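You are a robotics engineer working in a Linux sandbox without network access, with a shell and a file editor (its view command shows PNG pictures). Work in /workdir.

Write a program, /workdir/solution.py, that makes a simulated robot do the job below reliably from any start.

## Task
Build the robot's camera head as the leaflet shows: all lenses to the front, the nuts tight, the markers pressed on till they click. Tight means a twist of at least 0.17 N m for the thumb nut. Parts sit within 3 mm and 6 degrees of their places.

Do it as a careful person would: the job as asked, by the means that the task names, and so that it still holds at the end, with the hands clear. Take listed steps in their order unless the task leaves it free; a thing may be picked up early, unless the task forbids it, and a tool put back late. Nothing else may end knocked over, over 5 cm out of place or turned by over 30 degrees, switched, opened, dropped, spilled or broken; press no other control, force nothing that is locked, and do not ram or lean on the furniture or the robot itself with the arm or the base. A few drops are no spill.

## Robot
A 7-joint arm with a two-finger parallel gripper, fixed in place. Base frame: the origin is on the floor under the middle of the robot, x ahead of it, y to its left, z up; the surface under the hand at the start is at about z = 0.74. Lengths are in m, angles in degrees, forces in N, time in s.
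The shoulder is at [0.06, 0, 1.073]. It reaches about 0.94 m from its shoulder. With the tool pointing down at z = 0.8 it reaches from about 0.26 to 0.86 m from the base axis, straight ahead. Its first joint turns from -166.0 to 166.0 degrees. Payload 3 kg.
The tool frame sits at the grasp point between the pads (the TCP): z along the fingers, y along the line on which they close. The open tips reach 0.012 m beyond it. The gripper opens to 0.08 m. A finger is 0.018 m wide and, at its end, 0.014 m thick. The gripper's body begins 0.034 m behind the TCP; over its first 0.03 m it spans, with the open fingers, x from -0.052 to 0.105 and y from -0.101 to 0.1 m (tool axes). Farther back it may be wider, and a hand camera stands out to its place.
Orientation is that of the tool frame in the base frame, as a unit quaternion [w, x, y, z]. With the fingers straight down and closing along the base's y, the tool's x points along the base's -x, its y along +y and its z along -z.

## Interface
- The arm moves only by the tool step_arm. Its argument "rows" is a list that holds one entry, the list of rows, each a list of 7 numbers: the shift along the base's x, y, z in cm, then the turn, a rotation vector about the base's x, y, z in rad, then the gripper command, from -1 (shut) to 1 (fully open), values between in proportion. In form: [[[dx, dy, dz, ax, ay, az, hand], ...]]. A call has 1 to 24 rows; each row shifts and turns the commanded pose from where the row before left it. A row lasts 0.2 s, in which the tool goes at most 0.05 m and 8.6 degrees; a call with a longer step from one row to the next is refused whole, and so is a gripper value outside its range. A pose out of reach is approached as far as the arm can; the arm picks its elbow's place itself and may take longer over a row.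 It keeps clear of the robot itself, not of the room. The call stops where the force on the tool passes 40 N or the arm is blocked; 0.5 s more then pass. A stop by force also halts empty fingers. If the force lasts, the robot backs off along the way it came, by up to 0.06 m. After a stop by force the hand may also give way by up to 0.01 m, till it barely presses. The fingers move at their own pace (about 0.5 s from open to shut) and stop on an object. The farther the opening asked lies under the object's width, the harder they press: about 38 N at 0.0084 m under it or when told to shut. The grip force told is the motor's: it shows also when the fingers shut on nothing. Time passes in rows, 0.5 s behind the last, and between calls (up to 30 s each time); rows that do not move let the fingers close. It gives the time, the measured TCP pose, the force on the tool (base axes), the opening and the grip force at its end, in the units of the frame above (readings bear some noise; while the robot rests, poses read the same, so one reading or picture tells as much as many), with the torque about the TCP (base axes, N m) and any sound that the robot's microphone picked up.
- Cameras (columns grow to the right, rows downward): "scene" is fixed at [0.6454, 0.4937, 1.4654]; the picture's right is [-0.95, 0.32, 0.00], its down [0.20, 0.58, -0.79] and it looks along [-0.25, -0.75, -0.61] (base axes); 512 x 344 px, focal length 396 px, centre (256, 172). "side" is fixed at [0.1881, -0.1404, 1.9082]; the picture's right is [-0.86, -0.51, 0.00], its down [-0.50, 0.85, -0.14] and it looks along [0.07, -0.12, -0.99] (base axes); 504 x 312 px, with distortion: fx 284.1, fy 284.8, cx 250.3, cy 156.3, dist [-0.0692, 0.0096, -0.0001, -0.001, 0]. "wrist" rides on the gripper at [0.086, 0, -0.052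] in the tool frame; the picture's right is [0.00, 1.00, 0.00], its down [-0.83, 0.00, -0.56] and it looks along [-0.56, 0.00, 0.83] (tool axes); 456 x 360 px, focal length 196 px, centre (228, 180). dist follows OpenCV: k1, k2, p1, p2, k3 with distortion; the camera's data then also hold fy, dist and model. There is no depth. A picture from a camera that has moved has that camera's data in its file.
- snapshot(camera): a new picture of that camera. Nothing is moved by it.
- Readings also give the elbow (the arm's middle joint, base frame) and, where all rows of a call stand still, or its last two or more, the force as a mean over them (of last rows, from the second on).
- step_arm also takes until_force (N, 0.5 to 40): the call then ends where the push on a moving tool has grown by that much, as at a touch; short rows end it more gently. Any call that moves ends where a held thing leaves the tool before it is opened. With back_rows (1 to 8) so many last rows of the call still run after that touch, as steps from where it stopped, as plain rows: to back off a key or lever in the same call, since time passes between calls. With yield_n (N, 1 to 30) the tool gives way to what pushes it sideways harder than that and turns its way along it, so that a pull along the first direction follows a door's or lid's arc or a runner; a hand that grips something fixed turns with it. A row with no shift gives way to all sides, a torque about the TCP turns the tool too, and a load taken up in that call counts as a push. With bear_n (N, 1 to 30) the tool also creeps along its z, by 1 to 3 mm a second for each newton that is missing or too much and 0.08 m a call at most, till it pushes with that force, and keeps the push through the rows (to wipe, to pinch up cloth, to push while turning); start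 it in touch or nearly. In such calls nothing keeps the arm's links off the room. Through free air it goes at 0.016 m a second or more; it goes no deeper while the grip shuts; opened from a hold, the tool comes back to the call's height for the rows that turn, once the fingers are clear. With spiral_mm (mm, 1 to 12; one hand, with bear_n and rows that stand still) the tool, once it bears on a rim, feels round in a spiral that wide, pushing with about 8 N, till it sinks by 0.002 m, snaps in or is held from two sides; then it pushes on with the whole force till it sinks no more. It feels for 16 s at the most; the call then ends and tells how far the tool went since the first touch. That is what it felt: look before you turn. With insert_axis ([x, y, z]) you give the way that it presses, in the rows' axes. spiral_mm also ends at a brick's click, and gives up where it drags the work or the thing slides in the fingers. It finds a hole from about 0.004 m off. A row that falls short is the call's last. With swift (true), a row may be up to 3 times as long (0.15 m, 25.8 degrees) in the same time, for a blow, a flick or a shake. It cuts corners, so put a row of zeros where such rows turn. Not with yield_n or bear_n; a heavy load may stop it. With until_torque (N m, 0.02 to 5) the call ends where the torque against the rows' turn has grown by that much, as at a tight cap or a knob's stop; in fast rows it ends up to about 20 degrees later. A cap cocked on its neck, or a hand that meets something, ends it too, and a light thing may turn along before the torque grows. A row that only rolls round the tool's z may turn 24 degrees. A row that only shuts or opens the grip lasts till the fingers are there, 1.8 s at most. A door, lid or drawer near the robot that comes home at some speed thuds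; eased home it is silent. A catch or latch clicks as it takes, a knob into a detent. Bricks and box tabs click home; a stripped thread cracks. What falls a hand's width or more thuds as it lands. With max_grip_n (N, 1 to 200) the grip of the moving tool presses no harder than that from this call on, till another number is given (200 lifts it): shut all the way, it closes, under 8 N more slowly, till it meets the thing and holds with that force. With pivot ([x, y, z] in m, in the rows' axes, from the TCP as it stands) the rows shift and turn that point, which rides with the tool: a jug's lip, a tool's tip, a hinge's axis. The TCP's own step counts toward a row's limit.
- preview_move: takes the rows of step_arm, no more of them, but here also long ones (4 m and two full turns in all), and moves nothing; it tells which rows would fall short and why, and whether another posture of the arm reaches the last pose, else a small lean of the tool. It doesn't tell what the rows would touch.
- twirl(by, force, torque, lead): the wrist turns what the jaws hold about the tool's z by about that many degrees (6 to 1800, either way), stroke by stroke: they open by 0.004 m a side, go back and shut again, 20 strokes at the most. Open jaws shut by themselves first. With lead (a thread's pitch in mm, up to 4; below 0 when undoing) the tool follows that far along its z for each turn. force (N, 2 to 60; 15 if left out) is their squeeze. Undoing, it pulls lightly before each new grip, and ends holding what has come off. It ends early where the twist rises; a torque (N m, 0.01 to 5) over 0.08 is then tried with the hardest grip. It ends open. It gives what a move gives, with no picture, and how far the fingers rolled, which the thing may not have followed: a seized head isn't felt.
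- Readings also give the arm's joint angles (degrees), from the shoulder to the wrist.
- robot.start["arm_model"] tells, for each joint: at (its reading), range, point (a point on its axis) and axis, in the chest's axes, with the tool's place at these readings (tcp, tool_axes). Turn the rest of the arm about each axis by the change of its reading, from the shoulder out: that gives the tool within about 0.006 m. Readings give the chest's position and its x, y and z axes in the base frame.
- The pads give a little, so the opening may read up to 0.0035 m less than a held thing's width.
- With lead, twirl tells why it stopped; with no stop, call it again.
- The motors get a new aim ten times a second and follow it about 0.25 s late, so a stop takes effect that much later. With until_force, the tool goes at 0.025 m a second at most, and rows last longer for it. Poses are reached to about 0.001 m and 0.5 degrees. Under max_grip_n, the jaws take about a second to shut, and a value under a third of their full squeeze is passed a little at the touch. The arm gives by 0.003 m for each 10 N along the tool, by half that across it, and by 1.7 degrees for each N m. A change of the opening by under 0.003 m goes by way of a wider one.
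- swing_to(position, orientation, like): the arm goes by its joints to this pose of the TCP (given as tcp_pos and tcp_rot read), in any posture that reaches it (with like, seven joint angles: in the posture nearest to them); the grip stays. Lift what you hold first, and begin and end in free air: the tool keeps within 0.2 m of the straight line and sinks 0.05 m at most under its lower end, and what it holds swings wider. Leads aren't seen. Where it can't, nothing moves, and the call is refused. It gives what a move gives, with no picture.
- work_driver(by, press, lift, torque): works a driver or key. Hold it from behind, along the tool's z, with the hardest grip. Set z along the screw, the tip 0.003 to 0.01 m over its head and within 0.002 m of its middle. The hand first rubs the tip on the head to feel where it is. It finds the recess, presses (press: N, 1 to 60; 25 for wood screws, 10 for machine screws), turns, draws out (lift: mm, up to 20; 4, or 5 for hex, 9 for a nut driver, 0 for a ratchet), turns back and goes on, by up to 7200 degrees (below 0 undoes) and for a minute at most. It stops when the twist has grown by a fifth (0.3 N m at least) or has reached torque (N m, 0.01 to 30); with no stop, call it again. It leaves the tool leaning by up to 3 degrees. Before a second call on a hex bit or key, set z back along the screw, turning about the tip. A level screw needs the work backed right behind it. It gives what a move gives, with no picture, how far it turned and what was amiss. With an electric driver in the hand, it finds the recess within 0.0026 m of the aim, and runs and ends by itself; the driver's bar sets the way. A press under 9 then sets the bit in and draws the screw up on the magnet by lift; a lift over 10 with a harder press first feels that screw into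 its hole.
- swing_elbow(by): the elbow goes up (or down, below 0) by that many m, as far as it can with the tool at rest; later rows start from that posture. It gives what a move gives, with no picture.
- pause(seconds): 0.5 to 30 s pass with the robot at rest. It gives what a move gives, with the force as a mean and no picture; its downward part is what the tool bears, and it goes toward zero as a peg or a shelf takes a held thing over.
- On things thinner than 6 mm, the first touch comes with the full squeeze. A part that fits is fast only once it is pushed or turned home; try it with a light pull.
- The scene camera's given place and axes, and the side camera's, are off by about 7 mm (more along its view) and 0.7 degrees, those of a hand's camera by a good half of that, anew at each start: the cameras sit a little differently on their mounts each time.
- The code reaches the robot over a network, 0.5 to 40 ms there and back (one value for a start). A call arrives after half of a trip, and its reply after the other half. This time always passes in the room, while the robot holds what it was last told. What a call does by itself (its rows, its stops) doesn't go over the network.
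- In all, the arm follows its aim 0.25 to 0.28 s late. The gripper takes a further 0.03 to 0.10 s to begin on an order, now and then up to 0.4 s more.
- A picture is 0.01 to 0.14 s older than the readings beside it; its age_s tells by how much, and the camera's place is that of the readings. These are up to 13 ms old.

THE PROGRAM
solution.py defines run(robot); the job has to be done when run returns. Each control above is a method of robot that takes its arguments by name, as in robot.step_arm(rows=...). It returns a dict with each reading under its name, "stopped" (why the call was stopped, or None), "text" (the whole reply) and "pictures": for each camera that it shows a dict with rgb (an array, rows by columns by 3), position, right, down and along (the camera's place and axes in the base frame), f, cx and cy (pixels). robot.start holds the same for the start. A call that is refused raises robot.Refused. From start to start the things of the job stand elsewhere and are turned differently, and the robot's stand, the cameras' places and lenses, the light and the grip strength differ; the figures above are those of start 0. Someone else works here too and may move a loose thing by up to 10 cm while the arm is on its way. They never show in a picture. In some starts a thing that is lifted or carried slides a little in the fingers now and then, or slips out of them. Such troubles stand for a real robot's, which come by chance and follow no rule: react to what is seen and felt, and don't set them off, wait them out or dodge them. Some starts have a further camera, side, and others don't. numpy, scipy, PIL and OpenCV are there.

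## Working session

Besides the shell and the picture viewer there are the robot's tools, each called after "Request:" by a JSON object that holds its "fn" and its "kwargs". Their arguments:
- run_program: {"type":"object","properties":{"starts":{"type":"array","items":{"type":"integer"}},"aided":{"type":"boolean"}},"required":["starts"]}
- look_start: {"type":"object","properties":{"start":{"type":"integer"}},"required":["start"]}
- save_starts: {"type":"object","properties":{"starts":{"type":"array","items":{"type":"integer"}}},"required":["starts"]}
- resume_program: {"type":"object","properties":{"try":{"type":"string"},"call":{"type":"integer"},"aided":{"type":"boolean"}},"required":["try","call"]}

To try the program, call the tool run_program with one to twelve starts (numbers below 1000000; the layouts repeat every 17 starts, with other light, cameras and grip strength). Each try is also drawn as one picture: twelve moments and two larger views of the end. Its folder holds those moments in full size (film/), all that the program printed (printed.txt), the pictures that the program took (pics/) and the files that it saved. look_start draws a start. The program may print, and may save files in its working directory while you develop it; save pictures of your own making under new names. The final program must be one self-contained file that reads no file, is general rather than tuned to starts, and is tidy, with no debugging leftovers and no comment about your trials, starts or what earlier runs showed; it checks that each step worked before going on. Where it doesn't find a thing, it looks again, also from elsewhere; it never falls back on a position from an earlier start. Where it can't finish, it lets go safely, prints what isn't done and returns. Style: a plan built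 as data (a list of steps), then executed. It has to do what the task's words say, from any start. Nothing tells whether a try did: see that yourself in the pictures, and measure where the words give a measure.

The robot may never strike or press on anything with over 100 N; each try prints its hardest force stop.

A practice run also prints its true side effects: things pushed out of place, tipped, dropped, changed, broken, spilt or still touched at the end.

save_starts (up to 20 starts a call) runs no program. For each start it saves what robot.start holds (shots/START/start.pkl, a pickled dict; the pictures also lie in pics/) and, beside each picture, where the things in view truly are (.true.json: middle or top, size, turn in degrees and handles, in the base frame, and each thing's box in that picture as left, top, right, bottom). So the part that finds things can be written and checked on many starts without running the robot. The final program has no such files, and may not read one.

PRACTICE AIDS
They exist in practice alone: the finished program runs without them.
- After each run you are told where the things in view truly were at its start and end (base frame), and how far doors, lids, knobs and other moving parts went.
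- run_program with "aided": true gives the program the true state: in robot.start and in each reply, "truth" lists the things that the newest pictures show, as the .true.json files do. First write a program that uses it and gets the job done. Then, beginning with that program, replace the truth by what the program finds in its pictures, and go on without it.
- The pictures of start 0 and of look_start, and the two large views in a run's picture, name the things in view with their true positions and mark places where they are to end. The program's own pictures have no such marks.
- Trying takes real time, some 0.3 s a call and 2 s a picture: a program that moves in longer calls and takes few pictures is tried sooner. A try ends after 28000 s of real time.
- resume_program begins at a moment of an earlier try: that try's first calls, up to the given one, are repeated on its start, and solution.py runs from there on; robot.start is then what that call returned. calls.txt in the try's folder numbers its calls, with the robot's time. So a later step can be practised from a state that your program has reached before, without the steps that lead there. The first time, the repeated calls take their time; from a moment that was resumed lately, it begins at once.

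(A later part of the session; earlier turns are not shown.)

```bash
cd /workdir && cat src/f_bench.py
```

```text
# ---------------------------------------------------------------- room for the hand

class Thing:
    """One thing on the table. It rides with its host, be that another thing or the arm."""

    def __init__(self, kind, pose, tumbled=False):
        self.kind, self.steps, self.tumbled = kind, [], tumbled
        self.lost = self.examined = False
        self.put(pose)

    def put(self, pose, host=None):
        self.host, self.local = host, rigid(pose if host is None else inverse(host.pose) @ pose)

    @property
    def pose(self):
        return self.local if self.host is None else self.host.pose @ self.local

    @property
    def middle(self):
        return apply(self.pose, self.kind.model.middle)

    @property
    def seated(self):
        return isinstance(self.host, Thing)

    @property
    def root(self):
        return self.host if self.seated else self

    def shift(self, pose):
        """Takes the thing to be at this pose, and moves the whole that it is part of along."""
        self.root.put(pose @ inverse(self.pose) @ self.root.pose)

    def come_loose(self, pose, lost=False):
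        """It may lie in any way now, about at this pose, and whatever was done with it is undone."""
        self.put(pose)
        self.steps, self.lost, self.tumbled, self.examined = [], lost, True, False


@functools.lru_cache(maxsize=256)
def hand_boxes(opening):
    """The hand as boxes in tool axes: a range in mm along x, y and z for each."""
    half = opening / 2
    slices = [(9, 0, 15.5, (3, 12)), (9, 0, 17, (-6, 3)), (10, 0, 20, (-13, -6)), (10, 1, 23, (-20, -13)),
              (10.5, 2, 26, (-34, -20))]
    fingers = [((-x, x), (s * (half + inner), s * (half + outer))[::s], z)
               for x, inner, outer, z in slices for s in (-1, 1)]
    return np.array(fingers + [((-21, 21), (-102, 102), (-60, -34)), ((-32, 32), (-102, 102), (-110, -60)),
                               ((-52, -21), (-35, 35), (-85, -46)), ((21, 107), (-20, 20), (-85, -46)),
                               ((-95, 95), (-95, 95), (-270, -110))])


def hang(tool, boxes):
    """How far the boxes reach down below the grasp point."""
    return -MM * (boxes * tool[2, :3, None]).min(2).sum(1).min()


def distances(points, boxes):
    """The distance of each point from each box."""
    return np.sqrt((np.maximum(np.abs(points[:, None] - boxes.mean(2)) - np.ptp(boxes, axis=2) / 2, 0) ** 2).sum(2))


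class Room:
    """The table and the things on it, as the hand has to keep clear of them. It shuns poses at which it has failed."""

    CELL = 16.0

    def __init__(self, skins, table, shunned=()):
        self.points, self.table, self.shunned, self.stances = np.vstack(skins), table, shunned, {}
        cells, self.cell_of = np.unique((self.points / MM / self.CELL).round(), axis=0, return_inverse=True)
        self.cells = cells * self.CELL * MM

    def headroom(self, tool, boxes):
        return (tool[2, 3] - hang(tool, boxes) - self.table) / MM

    def gap(self, tool, boxes, enough=12.0):
        """The least distance in mm, up to enough, between the boxes that ride with the tool and the things."""
        back, margin = inverse(tool), enough + 0.87 * self.CELL
        cells = apply(back, self.cells) / MM
        close = ((boxes.min((0, 2)) - margin < cells) & (cells < boxes.max((0, 2)) + margin)).all(1)
        near = distances(cells[close], boxes) < margin
        close[close] = near.any(1)
        if not close.any():
            return enough
        return min(enough, distances(apply(back, self.points[close[self.cell_of]]) / MM, boxes[near.any(0)]).min())

    def clearance(self, tool, boxes, enough):
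        """The same, the table included."""
        return min(self.gap(tool, boxes, enough), self.headroom(tool, boxes))


# ---------------------------------------------------------------- the ways in which a part can lie

def on_floor(kind, pose, floor=0.0):
    return shifted(pose, (floor - apply(pose, kind.model.corners)[:, 2].min()) * UP)


def tipped(kind, pose, axis, degrees):
    """The part tipped about a level axis, still on the floor."""
    return on_floor(kind, twist(np.r_[0, 0, 0, np.radians(degrees) * axis]) @ pose)


def middle_height(kind, pose):
    return apply(pose, kind.model.middle)[2]


def tip_between(kind, a, b):
    """By how many degrees the part is tipped from one pose to the other."""
    ups = (a @ kind.turns)[:, 2, :3]
    return np.degrees(np.arccos(np.clip((ups @ b[2, :3]).max(), -1, 1)))


@functools.cache
def rests(kind):
    """The poses in which a thing lies still on a floor, its body over the origin, the upright one first."""
    found, axes = [np.eye(4)], np.eye(3)[:1 if kind.round else 2]
    tips = [("x", 90), ("x", 180), ("x", -90), ("y", 90), ("y", -90)] if kind.grips else []
    for tip in tips:
        pose = on_floor(kind, turn(*tip))
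        for step in [2] * 45 + [0.5] * 4:
            pose = min([pose] + [tipped(kind, pose, axis, s * step) for axis in axes for s in (-1, 1)],
                       key=lambda other: middle_height(kind, other))
        firm = all(middle_height(kind, tipped(kind, pose, axis, s * 8)) > middle_height(kind, pose)
                   for axis in axes for s in (-1, 1))
        if firm and all(tip_between(kind, pose, other) > 20 for other in found):
            found.append(shifted(pose, -apply(pose, kind.body) * [1, 1, 0]))
    return found


def rest_of(kind, pose):
    return int(np.argmin([tip_between(kind, rest, pose) for rest in rests(kind)]))


def spot_under(kind, pose):
    """The level frame on which the part, in its nearest rest, comes nearest to this pose."""
    rest = rests(kind)[rest_of(kind, pose)]
    same = max(pose @ kind.turns, key=lambda same: same[2, :3] @ rest[2, :3])
    return frame(apply(pose, kind.body)) @ turn("z", heading(same @ inverse(rest)))


def settled(kind, pose, floor):
    """The pose into which the part sinks when it is let go on a floor."""
    return on_floor(kind, spot_under(kind, pose) @ rests(kind)[rest_of(kind, pose)], floor)


# ---------------------------------------------------------------- planning grasps and ways

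Grasp = namedtuple("Grasp", "tool middle width cost")
Stance = namedtuple("Stance", "cost pose tool opening")
Route = namedtuple("Route", "cost grasp pick place final")
Push = namedtuple("Push", "cost start end")
NO_STANCE, NO_PUSH = Stance(np.inf, None, None, None), Push(np.inf, None, None)
NO_ROUTE = Route(np.inf, None, None, None, False)
HOVER, TIPS, RELEASE, MARGINS = 35.0, 12.0, 5.0, (14, 7)
STEEPEST, DETOUR = 70.0, 8.0
# To merely move a part, the hand may stand askew to its faces: (leaning aside, turned about the vertical).
SQUARE = ((0, 0),)
SKEWS = SQUARE + tuple((s * side, s * yaw)
                       for side, yaw in ((6, 0), (12, 0), (0, 15), (0, 30), (0, 45)) for s in (-1, 1))


def cheapest(options):
    return min(options, key=lambda option: option.cost)


@functools.cache
def grasps(kind):
    """Every way to hold a part: the tool's pose in the part's own axes."""
    found, part = [], Room([kind.skin], -1.0)
    angles = [*range(-24, 25, 6), *range(30, 331, 10)]
    for grip in kind.grips:
        axis, first = {"x": (np.eye(3)[0], -UP), "y": (np.eye(3)[1], -UP), "z": (UP, np.eye(3)[0])}[grip.axis]
        sides = (1,) if grip.axis != "z" and len(kind.turns) > 1 else (1, -1)
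        for (rank, (x, z)), side, angle in itertools.product(enumerate(grip.spots), sides, angles):
            axes = frame(np.array(grip.middle) * MM, np.c_[np.cross(side * axis, first), side * axis, first])
            tool = axes @ turn("y", angle) @ at(-x, 0, -z)
            if part.gap(tool, hand_boxes(grip.width + 6), 3.0) > 2:
                found.append(Grasp(tool, axes[:3, 3], grip.width, grip.cost + 1.5 * min(rank, 2) + abs(x)))
    return found


def lean_of(tool):
    return np.degrees(np.arccos(np.clip(-tool[..., 2, 2], -1, 1)))


def footings(kind, grasp):
    """The rests in which the grasp can leave the part on a floor, tipped no more than it takes, as (tip, pose)."""
    found, boxes = {}, hand_boxes(grasp.width + 14)
    for (number, rest), tip in itertools.product(enumerate(rests(kind)), (0, 6, -6, 12, -12, 18, -18, 24, -24)):
        tools = rest @ kind.turns @ grasp.tool
        best = (lean_of(tools) + 500 * np.abs(tools[:, 2, 1])).argmin()
        pose, axis = rest @ kind.turns[best], tools[best, :3, 1]
        if number not in found and abs(axis[2]) < 0.1 and lean_of(tools[best]) < STEEPEST + abs(tip):
            tool = tipped(kind, pose, axis, tip) @ grasp.tool
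            heights = [middle_height(kind, tipped(kind, pose, axis, share * tip)) for share in (0, 0.5, 1, 1.5, 1.6)]
            if tool[2, 3] - hang(tool, boxes) > 1.2 * MM and (np.diff(heights) >= 0).all():
                found[number] = abs(tip), tipped(kind, pose, axis, tip)
    return found


@functools.cache
def turning_chart(kind):
    """The footings of all grasps, and for each rest how often the part must be turned over to stand upright."""
    chart = [footings(kind, grasp) for grasp in grasps(kind)]
    turns = [0] + [np.inf] * (len(rests(kind)) - 1)
    for found in chart * 3:
        for number, (tip, _) in found.items():
            if tip == 0:
                turns[number] = min(turns[number], 1 + min(turns[other] for other in found))
    return chart, turns


def lean_cost(degrees):
    return degrees / 5 + (degrees / 25) ** 2


def roll_cost(tool):
    """Grows as the last joint nears the ends of its range."""
    return (wrap(azimuth(tool[:3, 3]) - heading(tool) - 135) / 120) ** 4


def way_out(pose):
    """The line along which the hand comes to and leaves a part that has this pose."""
    axis = pose[:3, np.abs(pose[2, :3]).argmax()]
    return axis * np.sign(axis[2]) if abs(axis[2]) > 0.9 else UP


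def crowding(tool, line, opening, room):
    """How tight it is for the hand along a line to this pose: infinite where there is no room."""
    boxes = hand_boxes(opening)
    gap = min(12.0, 2.5 * room.headroom(tool, boxes) - 1.5)
    for back in (0, 10, 22, HOVER):
        gap = gap if gap < 1 else room.gap(shifted(tool, back * MM * line), boxes, gap)
    if gap < 1:
        return np.inf
    failures = [pose for pose in room.shunned
                if np.linalg.norm((pose - tool)[:2, 3]) < 8 * MM and apart(tool, pose)[1] < 20]
    return 30 / gap - 2.5 + 30 * len(failures)


def breadth(kind, pose, grasp, tool):
    """How wide in mm the part is for fingers that come at it askew."""
    offsets = (apply(pose, kind.skin) - apply(pose, grasp.middle)) / MM
    return round(2 * np.abs(offsets[np.abs(offsets @ np.cross(UP, tool[:3, 1])) < 18] @ tool[:3, 1]).max())


def best_stance(kind, pose, grasp, room, margins, skews=SQUARE):
    """The best of the like ways to have the part at this pose in that grasp."""
    key = pose.tobytes(), id(grasp), margins, skews
    if key in room.stances:
        return room.stances[key]
    options, best = [], NO_STANCE
    for same, (side, yaw) in itertools.product(pose @ kind.turns, skews):
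        tool = same @ grasp.tool
        if abs(tool[2, 1]) < 0.45 and lean_of(tool) < STEEPEST:
            middle = apply(same, grasp.middle)
            tool = shifted(turn("z", yaw) @ shifted(tool, -middle), middle) @ turn("x", side)
            options.append((lean_cost(lean_of(tool)) + abs(side) + abs(yaw) / 3 + roll_cost(tool), same, tool, yaw))
    for least, same, tool, yaw in sorted(options, key=lambda option: option[0]):
        if least + 2.5 >= best.cost:
            break
        strain, line = posture(tool)[1], way_out(same)
        if strain < np.inf and posture(shifted(tool, (HOVER + 15) * MM * line))[1] < np.inf:
            width = breadth(kind, same, grasp, tool) if yaw else grasp.width
            for rank, margin in enumerate(margins):
                if least + strain + rank + 1 < best.cost and width + margin <= FULL_OPENING:
                    cost = least + strain + rank + crowding(tool, line, width + margin, room)
                    best = cheapest([best, Stance(cost, same, tool, width + margin)])
    room.stances[key] = best
    return best


def plumb(point, opening, room):
    """The best pose of the hand with its fingers straight down and its grasp point here."""
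    tools = [tool_pose(point, yaw) for yaw in range(0, 360, 15)]
    return min(tools, key=lambda tool: posture(tool)[1] + roll_cost(tool) + crowding(tool, UP, opening, room))


def plan_route(kind, pose, options, room, skews=SQUARE):
    """The best way to take a part from its pose, given options of (grasp, goal, cost)."""
    ranked, best = [], NO_ROUTE
    for grasp, goal, extra in options:
        leans = [lean_of(end @ kind.turns @ grasp.tool).min() for end in (pose, goal)]
        if max(leans) < STEEPEST:
            ranked.append((extra + grasp.cost + sum(map(lean_cost, leans)), extra + grasp.cost, grasp, goal))
    for least, cost, grasp, goal in sorted(ranked, key=lambda option: option[0]):
        if least + 4 >= best.cost:
            break
        pick = best_stance(kind, pose, grasp, room, MARGINS, skews)
        if cost + pick.cost < best.cost:
            place = best_stance(kind, goal, grasp, room, (RELEASE,))
            best = cheapest([best, Route(cost + pick.cost + place.cost, grasp, pick, place, False)])
    return best


def turning_options(kind, number, spots):
    """The options to take a part from this rest and leave it at one of the spots on a better side."""
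    chart, turns = turning_chart(kind)
    for grasp, found in zip(grasps(kind), chart):
        better = [(tip, pose, turns[other]) for other, (tip, pose) in found.items() if turns[other] < turns[number]]
        if number in found and found[number][0] <= 6:
            for (tip, pose, left), (rank, spot), yaw in itertools.product(better, enumerate(spots), range(0, 360, 45)):
                goal = shifted(turn("z", azimuth(spot) + yaw - heading(pose @ grasp.tool)) @ pose, spot)
                yield grasp, goal, tip / 3 + rank / 2 + DETOUR * left


def plan_direct(kind, pose, seat, room):
    return plan_route(kind, pose, [(grasp, seat, 0) for grasp in grasps(kind)], room)._replace(final=True)


def plan_lift(kind, pose, room):
    """The best way to take a part and put it back."""
    return plan_route(kind, pose, [(grasp, pose, 0) for grasp in grasps(kind)], room)


def plan_detour(kind, pose, room, spots, onward, best=NO_ROUTE):
    """The best route, if it beats the given one, that puts a part on a free spot, turned as suits the way onward."""
    yaws, skews = ([0], SQUARE) if kind.round and abs(pose[2, 2]) > 0.7 else (range(0, 360, 30), SKEWS)
    if all(best_stance(kind, pose, grasp, room, MARGINS, skews).cost == np.inf for grasp in grasps(kind)):
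        return NO_ROUTE
    for tried, spot in enumerate(spots):
        if tried < 2 or best.cost == np.inf:
            goals = [shifted(turn("z", azimuth(spot) + yaw) @ rests(kind)[rest_of(kind, pose)], spot) for yaw in yaws]
            costs = [DETOUR + onward(goal).cost for goal in goals]
            options = [(grasp, goal, cost) for goal, cost in zip(goals, costs) if cost < best.cost
                       for grasp in grasps(kind)]
            best = cheapest([best, plan_route(kind, pose, options, room, skews)])
    return best


def plan_next(kind, pose, seat, room, spots):
    """The next route for a part: into its seat or onto a better side, by a detour where it lies awkwardly."""
    number = rest_of(kind, pose)
    turnings = list(turning_options(kind, number, spots))

    def onward(start):
        return plan_route(kind, start, turnings, room) if number else plan_direct(kind, start, seat, room)

    best = onward(pose)
    if best.cost < np.inf:
        if best.pick.cost < 1.5 * DETOUR + lean_cost(min(lean_of(best.pick.tool), 50 if number else 30)):
            return best
    return plan_detour(kind, pose, room, spots, onward, best)


def plan_push(things, shifts, room):
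    """The best way to give a thing, and those that ride on it, one of the shifts with shut fingertips."""
    skins, boxes, best = [apply(thing.pose, thing.kind.skin) for thing in things], hand_boxes(SHUT), NO_PUSH
    part, whole, middle = Room(skins[:1], -1.0), Room(skins, -1.0), apply(things[0].pose, things[0].kind.body)
    level = max(middle[2] - 6 * MM, part.points[:, 2].min() + 2.5 * MM)
    manners = itertools.product((0, -20, 20, -40), (0, -7, 7), range(0, 360, 45))
    for (rank, shift), (lean, aside, yaw) in itertools.product(enumerate(shifts), manners):
        way, cost = unit(shift), 4 * rank + lean_cost(lean) + abs(aside) / 3 + yaw % 90 / 15
        if cost < best.cost:
            bearing = np.degrees(np.arctan2(way[1], way[0]))
            tool = tool_pose(middle + aside * MM * np.cross(UP, way), bearing + yaw, lean)
            start = shifted(tool, -TIPS * MM * tool[:3, 2])
            start[2, 3] = level + hang(tool, boxes[:2])
            while (gap := part.gap(start, boxes[:2], 3.0)) < 3:
                start = shifted(start, (gap - 4) * MM * way)
            line = [start, *straight(start, shifted(start, shift + 5 * MM * way), 12 * MM)]
            if passable(line, boxes, room, 1.0):
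                cost += roll_cost(start) + crowding(start, UP, SHUT, whole) / 4
                cost += max(posture(pose)[1] + crowding(pose, UP, SHUT, room) for pose in line)
                best = cheapest([best, Push(cost, start, line[-1])])
    return best


def raised(pose, z, boxes, room):
    """The pose lifted to a height and drawn towards the middle of the arm's reach, as far as that helps."""
    r, bearing, z = radius(pose[:3, 3]), azimuth(pose[:3, 3]), max(z, pose[2, 3])
    places = np.linspace((r, bearing), (0.55, np.clip(bearing, -90, 90)), 11)
    options = [frame(polar(*place, z), pose[:3, :3]) for place in places]
    return min(options, key=lambda higher: posture(higher)[1] + apart(higher, options[0])[0] / 80
               + 3 * (not passable([higher], boxes, room, 14.0)))


def swing_path(first, last):
    """Joint angles in small steps from one posture to another."""
    return np.linspace(first, last, 2 + int(np.abs(last - first) @ [0.5, 0.5, 0.3, 0.3, 0.2, 0.2, 0.15]))


def legs(path):
    """The path in pieces so short that the robot swings through each on the direct way."""
    return np.array_split(path, 1 + int(np.abs(path[-1] - path[0])[[0, 2]].max() / 60))


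def passable(poses, boxes, room, need):
    return all(room.clearance(pose, boxes, need + 1) >= need for pose in poses)


def plan_way(start, goal, boxes, room, tallest):
    """The lowest clear way between two poses, as the joint angles to swing through once the hand has risen; or None."""
    lowest = tallest + max(hang(start, boxes), hang(goal, boxes))
    heights = lowest + np.array([0, 25, 50, 75, 100, 130, 160, 200, 250, 300, 360]) * MM
    for wanted, z in itertools.product((8.0, 3.0), heights):
        leaving, coming = (min(room.clearance(pose, boxes, 10.0) - 2, wanted) for pose in (start, goal))
        top, over = raised(start, z, boxes, room), raised(goal, z, boxes, room)
        (first, _), (last, _) = posture(top), posture(over)
        if first is not None and last is not None and passable(straight(start, top), boxes, room, leaving) \
                and passable(straight(goal, over), boxes, room, coming):
            path = swing_path(first, last)
            if passable(map(reached, path), boxes, room, 14.0):
                return path
    return None


def hides(thing, point, eye):
    """Whether the thing stands between the point and the eye."""
    run, _ = thing.kind.model.cast(apply(inverse(thing.pose), eye), unit(point - eye)[None] @ thing.pose[:3, :3])
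    return run[0] < np.linalg.norm(point - eye)


def vantages(point, bearing, tilt, distance, boxes, room, screens):
    """Poses, best first, from which the camera sees the point past the screens, about along this bearing and tilt."""
    options = []
    manners = itertools.product(range(-180, 180, 20), range(-30, 31, 15), (8, 22, 36), (1, 1.4, 2, 3))
    for aside, lean, off_axis, far in manners:
        sight = turn("y", -off_axis)[:3, 2]
        tool = tool_pose(point, bearing + aside, lean) @ at(*-(EYE + far * distance * sight))
        cost = abs(aside) / 15 + abs(lean + off_axis - tilt) / 5 + abs(lean) / 15 + abs(off_axis - 22) / 14
        cost += 15 * any(hides(screen, point, apply(tool, EYE * MM)) for screen in screens)
        options.append((cost + 6 * (far - 1) + roll_cost(tool), tool))
    return (tool for _, tool in sorted(options, key=lambda option: option[0])
            if posture(tool)[1] < 4 and passable([tool], boxes, room, 22.0))
```

```bash
cd /workdir && python dev/sh.py 037_start151 101 102 113 114 115 s=1.1 cols=3 && cp v/a.png v/b.png; ls runs/037_start151 | grep -v look_ | grep -v step_; ls runs/037_start151/film; cat src/g_eyes.py
```

```text
calls.pkl
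calls.txt
film
film.png
log.txt
pics
printed.txt
solution.py
00_0s.png
01_36s.png
02_85s.png
03_123s.png
04_183s.png
05_262s.png
06_332s.png
07_517s.png
08_800s.png
09_1043s.png
10_1267s.png
11_1418s.png


# ---------------------------------------------------------------- keeping track of the things

Sighting = namedtuple("Sighting", "quality kind pose evidence")
SURE, GOOD, CLEAR_LEAD = 0.3, 0.5, 15.0
ASKEW, ADRIFT = slack(20, 20, 3, 6, 6, 20), slack(10, 10, 10, 10, 10, 10)


@functools.cache
def rest_models(kind):
    return [kind.model] + [Model(moved(kind.model.solids, rest), 1.0) for rest in rests(kind)[1:]]


def table_places(view, height):
    """The spots of the table's top that the view shows."""
    tone = cv2.GaussianBlur(tones(view.raw), (0, 0), 1.5)
    places = view.on_level(np.stack(np.meshgrid(*map(np.arange, view.size)), -1), height)[..., :2]
    near = np.linalg.norm(places - SHOULDER[:2], axis=-1) < 1.1
    greenness = -tone[..., 1] - tone[..., 2]
    colour = np.median(tone[near & (greenness > np.percentile(greenness[near], 70))], axis=0)
    mask = near & (np.linalg.norm((tone - colour) * [0.2, 1, 1], axis=-1) < 0.09)
    mask = cv2.morphologyEx(mask.astype(np.uint8), cv2.MORPH_OPEN, np.ones((5, 5)))
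    _, labels, stats, _ = cv2.connectedComponentsWithStats(mask)
    areas = stats[1:, cv2.CC_STAT_AREA]
    return places[np.isin(labels, 1 + np.flatnonzero(areas > 0.04 * areas.max()))].astype(np.float32)


def within(kind, a, b, millimetres, degrees):
    """Whether two poses of a thing differ by less than so much."""
    middle = frame(kind.body)
    return bool(np.all(np.less(apart(kind.turned_like(a, b) @ middle, b @ middle), (millimetres, degrees))))


class Bench:
    """What the robot knows of the table and the things on it."""

    def __init__(self, arm):
        self.arm, self.things, self.shunned, self.table = arm, [], [], 0.74
        self.gain, self.correction, self.mounts = np.ones(3), np.eye(4), []
        self.outline, self.first_place = np.zeros((0, 2), np.float32), None

    def all(self, kind):
        return [thing for thing in self.things if thing.kind is kind]

    def present(self, *without):
        """The things whose places are known."""
        return [thing for thing in self.things if not thing.lost and thing not in without]

    # ---- the table

    def learn_table(self, views):
        hull = cv2.convexHull(np.vstack([self.outline] + [table_places(view, self.table) for view in views]))
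        self.outline = cv2.approxPolyDP(hull, 0.01, True)[:, 0]

    def inside_table(self, points):
        """How far the points are from the table's edge, below zero beyond it."""
        sides = ConvexHull(self.outline).equations
        return -(points[..., :2] @ sides[:, :2].T + sides[:, 2]).max(-1)

    def walls(self):
        """Points up the table's edges, but for the one at the robot: a wall may stand there."""
        corners = cv2.boxPoints(cv2.minAreaRect(self.outline))
        edges = sorted((np.linspace(a, b, 40) for a, b in zip(corners, np.roll(corners, 1, axis=0))),
                       key=lambda edge: radius(edge.mean(0)))
        return np.array([(x, y, self.table + z) for x, y in np.vstack(edges[1:]) for z in np.arange(0, 0.6, 0.05)])

    def room(self, *without):
        standing = [thing for thing in self.present(*without) if thing.host is not self.arm]
        skins = [apply(thing.pose, thing.kind.skin) for thing in standing]
        return Room(skins + [self.walls()], self.table, self.shunned)

    def tallest(self):
        """The height under which all but the leaflet stays, whether its place is known or not."""
        tops = [apply(thing.pose, thing.kind.model.corners)[:, 2].max() for thing in self.present()
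                if thing.kind is not LEAFLET and thing.host is not self.arm]
        return max([self.table + STUD_TOP * MM] + tops)

    def free_spots(self, thing, size):
        """Some places in easy reach where there is room for so large a thing and the hand, the best first."""
        spots = np.array([polar(r, bearing, self.table)
                          for r in np.arange(0.4, 0.7, 0.03) for bearing in range(-110, 111, 3)])
        used = np.vstack([self.room(thing).points, *(pose[:3, 3] for pose in self.shunned)])
        clear = np.minimum(cKDTree(used[:, :2]).query(spots[:, :2])[0], 1.5 * self.inside_table(spots)) - size
        worth = np.minimum(clear, 0.1) - 0.04 * np.linalg.norm(spots - thing.middle, axis=1)
        worth -= 0.15 * np.abs([radius(spot) - 0.52 for spot in spots])
        chosen = []
        for index in np.argsort(-worth):
            if clear[index] > 0.02 and all(np.linalg.norm(spots[index] - other) > 0.07 for other in chosen):
                chosen.append(spots[index])
        return chosen[:8]

    def whole(self, thing):
        """The thing and all that rides on it."""
        return [thing] + [other for other in self.things if other.host is thing]

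    def free_shifts(self, thing):
        """Short shifts that keep the thing on the table, those first that take it farthest from all else."""
        skin, others = apply(thing.pose, thing.kind.skin), self.room(thing).points
        others = cKDTree(others[others[:, 2] > skin[:, 2].min() + 2 * MM])
        shifts = [length * MM * turn("z", bearing)[:3, 0] for length in (50, 25) for bearing in range(0, 360, 20)]
        return sorted((shift for shift in shifts if self.inside_table(thing.middle + shift) > 0.03),
                      key=lambda shift: -sum(others.query(skin + share * shift)[0].min() for share in (0.2, 0.5, 1)))

    def shifts_off(self, base, thing):
        """The shifts of the base that draw it off a part beside it, meet nothing and keep it near its first place."""
        skin, away = apply(base.pose, BASE.skin), (base.middle - thing.middle) * [1, 1, 0]
        others = cKDTree(self.room(thing, *self.whole(base)).points)
        shifts = [length * MM * base.pose[:3, axis] for axis in (0, 1) for length in (40, -40, 25, -25)]
        beside = thing.middle[2] < base.middle[2] and np.linalg.norm(away) < BASE.model.radius + thing.kind.model.radius
        shifts = [shift for shift in shifts if beside and shift @ away > 0
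                  and others.query(skin + shift)[0].min() > 5 * MM
                  and np.linalg.norm(base.middle + shift - self.first_place) < 43 * MM]
        return sorted(shifts, key=lambda shift: -shift @ away)

    # ---- the hand's camera

    def look(self):
        """Takes a picture. The camera's place, told more steadily than the tool's, is used to mend the latter."""
        arm = self.arm
        view = View(arm.robot.snapshot(camera="wrist")["pictures"]["wrist"])
        self.mounts.append(inverse(view.told) @ arm.pose)
        arm.pose = rigid(view.told @ np.mean(self.mounts, axis=0))
        view.blockers = [(hand_in_view(round(arm.width)), arm.pose)]
        return view.balanced(self.gain, self.correction)

    def learn_colours(self, views):
        """Takes the table's known colour as the measure of the camera's cast."""
        pixels = np.vstack([view.raw[:220:4, ::4].reshape(-1, 3) for view in views])
        greenness = -tones(pixels)[:, 1:].sum(1)
        self.gain = np.array(COLOURS["table"]) / np.median(pixels[greenness > np.percentile(greenness, 60)], axis=0)

    def balanced(self, views):
        return [view.balanced(self.gain, self.correction) for view in views]

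    def calibrate(self, base, near, far, height=None):
        """Learns from views of the base how the camera sits on the hand. Tells whether that worked."""
        def solve(pose, views, spans):
            free = slack(20, 20, 10 * (height is None), yaw=10)
            return fit(BASE.model, pose, self.balanced(views), free, spans, mount=slack(4, 4, 4, 0.6, 0.6, 0.6))

        start = base.pose if height is None else on_floor(BASE, base.pose, height)
        best = max((solve(start @ alike, near, (10, 7, 5, 3, 2, 1.5, 1)) for alike in BASE.lookalikes),
                   key=lambda result: result.support)
        if best.support < 0.65:
            return False
        self.correction = best.correction
        far = [view for view in self.balanced(far) if fit(BASE.model, best.pose, [view], slack(), (2,)).support > 0.4]
        best = solve(best.pose, near + far, (3, 2, 1.5, 1, 1))
        self.correction, self.table = best.correction, best.pose[2, 3]
        base.put(best.pose)
        self.first_place = base.middle
        return True

    # ---- weighing a guess. The thing, where given, is the known one that the guess stands for.

    def others(self, pose, thing):
        """The kinds and poses of all else. Where the thing bears others, they have moved along with it."""
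        whole = thing.root if thing and thing.kind.big else None
        return [(other.kind, pose @ inverse(thing.pose) @ other.pose if other.root is whole else other.pose)
                for other in self.present(thing)]

    def match(self, kind, pose, views, thing=None, free=FLAT, spans=(6, 3, 1.5, 1), pivot=None, most=400):
        """Fits a thing to the views from a guess. Tells how good the match is and how much speaks for it."""
        middle = apply(pose, kind.model.middle)
        sights = [(view.eye, middle + 0.08 * unit(middle - view.eye)) for view in views]
        others = [(other.model, place) for other, place in self.others(pose, thing) if any(
            distance_to_line(apply(place, other.model.middle), *sight) < kind.model.radius + other.model.radius
            for sight in sights)]
        if kind.round and pivot is None:
            free = free * np.r_[1, 1, 1, np.abs(pose[:3, 2]) < 0.95]
        result = fit(kind.model, pose, views, free, spans, others, pivot, most=most)
        quality = result.support * likeness(kind.model, result.pose, views, others) * min(1, result.length / 30)
        return Sighting(quality, kind, kind.turned_like(result.pose, pose), result.length * (result.support - 0.45))

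    def taken(self, kind, pose, thing=None):
        """Whether the place is off the table, or filled by something that is known."""
        points = apply(pose, kind.skin[::max(1, len(kind.skin) // 200)])
        for other, place in self.others(pose, thing):
            local, corners = apply(inverse(place), points), other.model.corners
            filled = ((local > corners.min(0) - MM) & (local < corners.max(0) + MM)).all(1)
            if filled.any() and other.ledge and not (kind.big and thing is None):
                filled = other.model.contains(local, MM)
            if filled.mean() > 0.25:
                return True
        return self.inside_table(points.mean(0)) < 0

    def grounded(self, kind, pose):
        """The pose, raised or lowered till a small part stands on the table or on the big thing that lies there."""
        if kind.big:
            return pose
        over = apply(pose, kind.body) * [1, 1, 0] + 2 * UP
        rays = unit(np.array([(x, y, -250) for x in (-1, 1) for y in (-1, 1)]))
        runs = [thing.kind.model.cast(apply(inverse(thing.pose), over), rays @ thing.pose[:3, :3])[0]
                for thing in self.present() if thing.kind.ledge]
        return on_floor(kind, pose, max([self.table] + [2 - np.sort(run)[2] for run in runs]))

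    def strays(self, thing, views, middle, half):
        """Sightings round a point, at any height and angle, in which the thing explains what nothing else does."""
        def on_table(view, pixels):
            return self.inside_table(view.on_level(pixels, self.table)) > 0.01

        kind, others, poses = thing.kind, [(other.kind.model, other.pose) for other in self.present(thing)], []
        for pose in rummage(kind.model, [Surprise(view, others, on_table) for view in views], middle, half, self.table):
            if not any(within(kind, pose, better, 5, 15) for better in poses):
                poses.append(pose)
        found = [self.match(kind, pose, views, thing, ADRIFT) for pose in poses[:6]]
        return [sighting for sighting in found if not self.taken(kind, sighting.pose, thing)]

    def ways(self, thing, views, free):
        """How well each of the ways in which the thing might lie there fits the views, the best first."""
        kind, sightings, found = thing.kind, [], []
        poses = [thing.pose @ alike for alike in kind.lookalikes]
        if thing.tumbled:
            spot = spot_under(kind, thing.pose)
            poses += [self.grounded(kind, spot @ turn("z", yaw) @ rest)
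                      for rest in rests(kind) for yaw in range(0, 360, 90) if not kind.big]
            sightings = self.strays(thing, views, thing.middle, 0.04) if len(views) > 1 else []
        sightings += [self.match(kind, pose, views, thing, free) for pose in poses]
        for sighting in sorted(sightings, key=lambda way: -way.evidence):
            if not any(within(kind, sighting.pose, better.pose, 8, 25) for better in found):
                found.append(sighting)
        return found

    # ---- searching

    def evidence(self, views, middle, half, floor):
        """The evidence over a level, open to a search but for what is off the table or behind the leaflet."""
        evidence = Evidence(views, middle, half, floor, 4 * MM, LEVELS)
        evidence.open = self.inside_table(evidence.places) > 0
        for leaflet in self.all(LEAFLET):
            local = (evidence.places - leaflet.pose[:2, 3]) @ leaflet.pose[:2, :2]
            evidence.open &= (np.abs(local[:, 0]) > 0.21) | (local[:, 1] < 0)
        return evidence

    def floors(self, views, middle, half, ledges):
        """The evidence over the table round a point, and over such ledges there."""
        near = [thing for thing in self.present() if thing.kind in ledges
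                and np.linalg.norm((thing.middle - middle)[:2]) < half + thing.kind.model.radius]
        return [self.evidence(views, middle, half, self.table)] + [
            self.evidence(views, thing.middle, thing.kind.model.radius + 0.02, thing.pose[2, 3] + thing.kind.ledge * MM)
            for thing in near]

    def sightings(self, kind, floors, views, thing=None, tumbled=False):
        """The free places at which the views may show such a thing, the likeliest first."""
        found, highest = [], np.inf if tumbled or kind.big else self.table + (TRAY_TOP + 1) * MM
        for number, evidence in itertools.product(range(len(rests(kind)) if tumbled else 1), floors):
            rest, model = rests(kind)[number], rest_models(kind)[number]
            step = 3 if kind is LEAFLET else 6 if model.radius > 0.05 else 15
            turns = range(0, kind.period if abs(rest[2, 2]) > 0.5 else 360, step)
            poses = (self.grounded(kind, spot @ rest) for _, spot in search(model, evidence, turns, 24))
            poses = (pose for pose in poses if pose[2, 3] < highest and not self.taken(kind, pose, thing))
            for pose in itertools.islice(poses, 3 if kind.big or number else 9):
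                near = nearest_views(views, kind.model, pose, 4)
                matches = [self.match(kind, pose @ alike, near, thing, spans=(5, 3, 1.5), most=120)
                           for alike in kind.lookalikes[:1 if number else None] if near]
                found += sorted(matches, key=lambda sighting: sighting.evidence)[-1:]
        return sorted((sighting for sighting in found if not self.taken(kind, sighting.pose, thing)),
                      key=lambda sighting: -sighting.quality)

    def find(self, thing, views, middle, half):
        """The places round a point at which the views may show this thing, the likeliest first."""
        if thing.kind.big:
            heights = {thing.pose[2, 3]} | ({self.table, self.table + RAILS * MM} if thing.kind is TOP_PLATE else set())
            floors = [self.evidence(views, middle, half + thing.kind.model.radius, height) for height in heights]
        else:
            floors = self.floors(views, middle, half, (TRAY, STAND, BASE, TOP_PLATE) if thing.tumbled else (TRAY,))
        return self.sightings(thing.kind, floors, views, thing, thing.tumbled and not thing.kind.big)

    def take_stock(self, wanted, views, least=SURE, tumbled=False):
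        """Adds the wanted things that are still missing, the big ones first. Returns the kinds that it can't find."""
        def missing():
            return list(Counter(wanted) - Counter(thing.kind for thing in self.things))

        def admit(kinds, floors):
            found = [sighting for kind in kinds for sighting in self.sightings(kind, floors, views, tumbled=tumbled)]
            for quality, kind, pose, _ in sorted(found, key=lambda sighting: -sighting.quality):
                if quality > least and kind in missing() and not self.taken(kind, pose):
                    self.things.append(Thing(kind, pose, tumbled and not kind.big))

        if LEAFLET in missing():
            admit([LEAFLET], [Evidence(views, SHOULDER, 1.1, self.table, 6 * MM, [0])])
        low, high = self.outline.min(0), self.outline.max(0)
        table = self.evidence(views, (low + high) / 2, (high - low).max() / 2 + 0.05, self.table)
        admit([kind for kind in missing() if kind.big and kind is not LEAFLET], [table])
        trays = [self.evidence(views, tray.middle, 0.13, self.table + TRAY_TOP * MM) for tray in self.all(TRAY)]
        admit([kind for kind in missing() if not kind.big], [table, *trays])
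        return missing()

    def follow(self, thing, view):
        """Finds the thing anew in the view. Tells whether it was still about in its place."""
        kind, before = thing.kind, thing.pose
        best = self.match(kind, before, [view], thing, spans=(8, 4, 2, 1.5, 1))
        if best.quality < GOOD:
            best = max([best, *self.find(thing, [view], thing.middle, 0.14)], key=lambda sighting: sighting.quality)
        if best.quality < SURE:
            thing.lost = True
            raise Mishap(f"the {kind.name} is not where it was")
        thing.shift(kind.turned_like(best.pose, before))
        stayed = within(kind, thing.pose, before, 4, 6)
        thing.examined &= stayed
        return stayed

    def review(self, views, fallen):
        """Finds out whether a fallen part has shifted or toppled its loose neighbours."""
        for thing in self.present(fallen):
            if thing.host is None and not thing.kind.big and np.linalg.norm(thing.middle - fallen.middle) < 0.15:
                seen = self.match(thing.kind, thing.pose, views, thing)
                if seen.quality > GOOD and seen.evidence > CLEAR_LEAD:
                    thing.shift(seen.pose)
                elif seen.quality < SURE and seen.evidence < -CLEAR_LEAD:
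                    thing.come_loose(thing.pose, lost=True)

    def notice(self, view, thing):
        """Follows a loose part that has come to lie next to the thing. Tells whether there is one."""
        loose = [other for other in self.things if other.host is None and not other.kind.big and other is not thing
                 and np.linalg.norm(other.middle - thing.middle) < 0.22]
        floors = self.floors([view], thing.middle, 0.1, ())
        for kind in dict.fromkeys(other.kind for other in loose):
            for quality, _, pose, evidence in self.sightings(kind, floors, [view])[:1]:
                gone = [other for other in loose if other.kind is kind
                        and self.match(kind, other.pose, [view], other).quality < SURE]
                if quality > GOOD and evidence > CLEAR_LEAD and gone:
                    other = min(gone, key=lambda other: apart(other.pose, pose)[0])
                    other.put(pose)
                    other.examined = other.lost = False
                    return True
        return False
```

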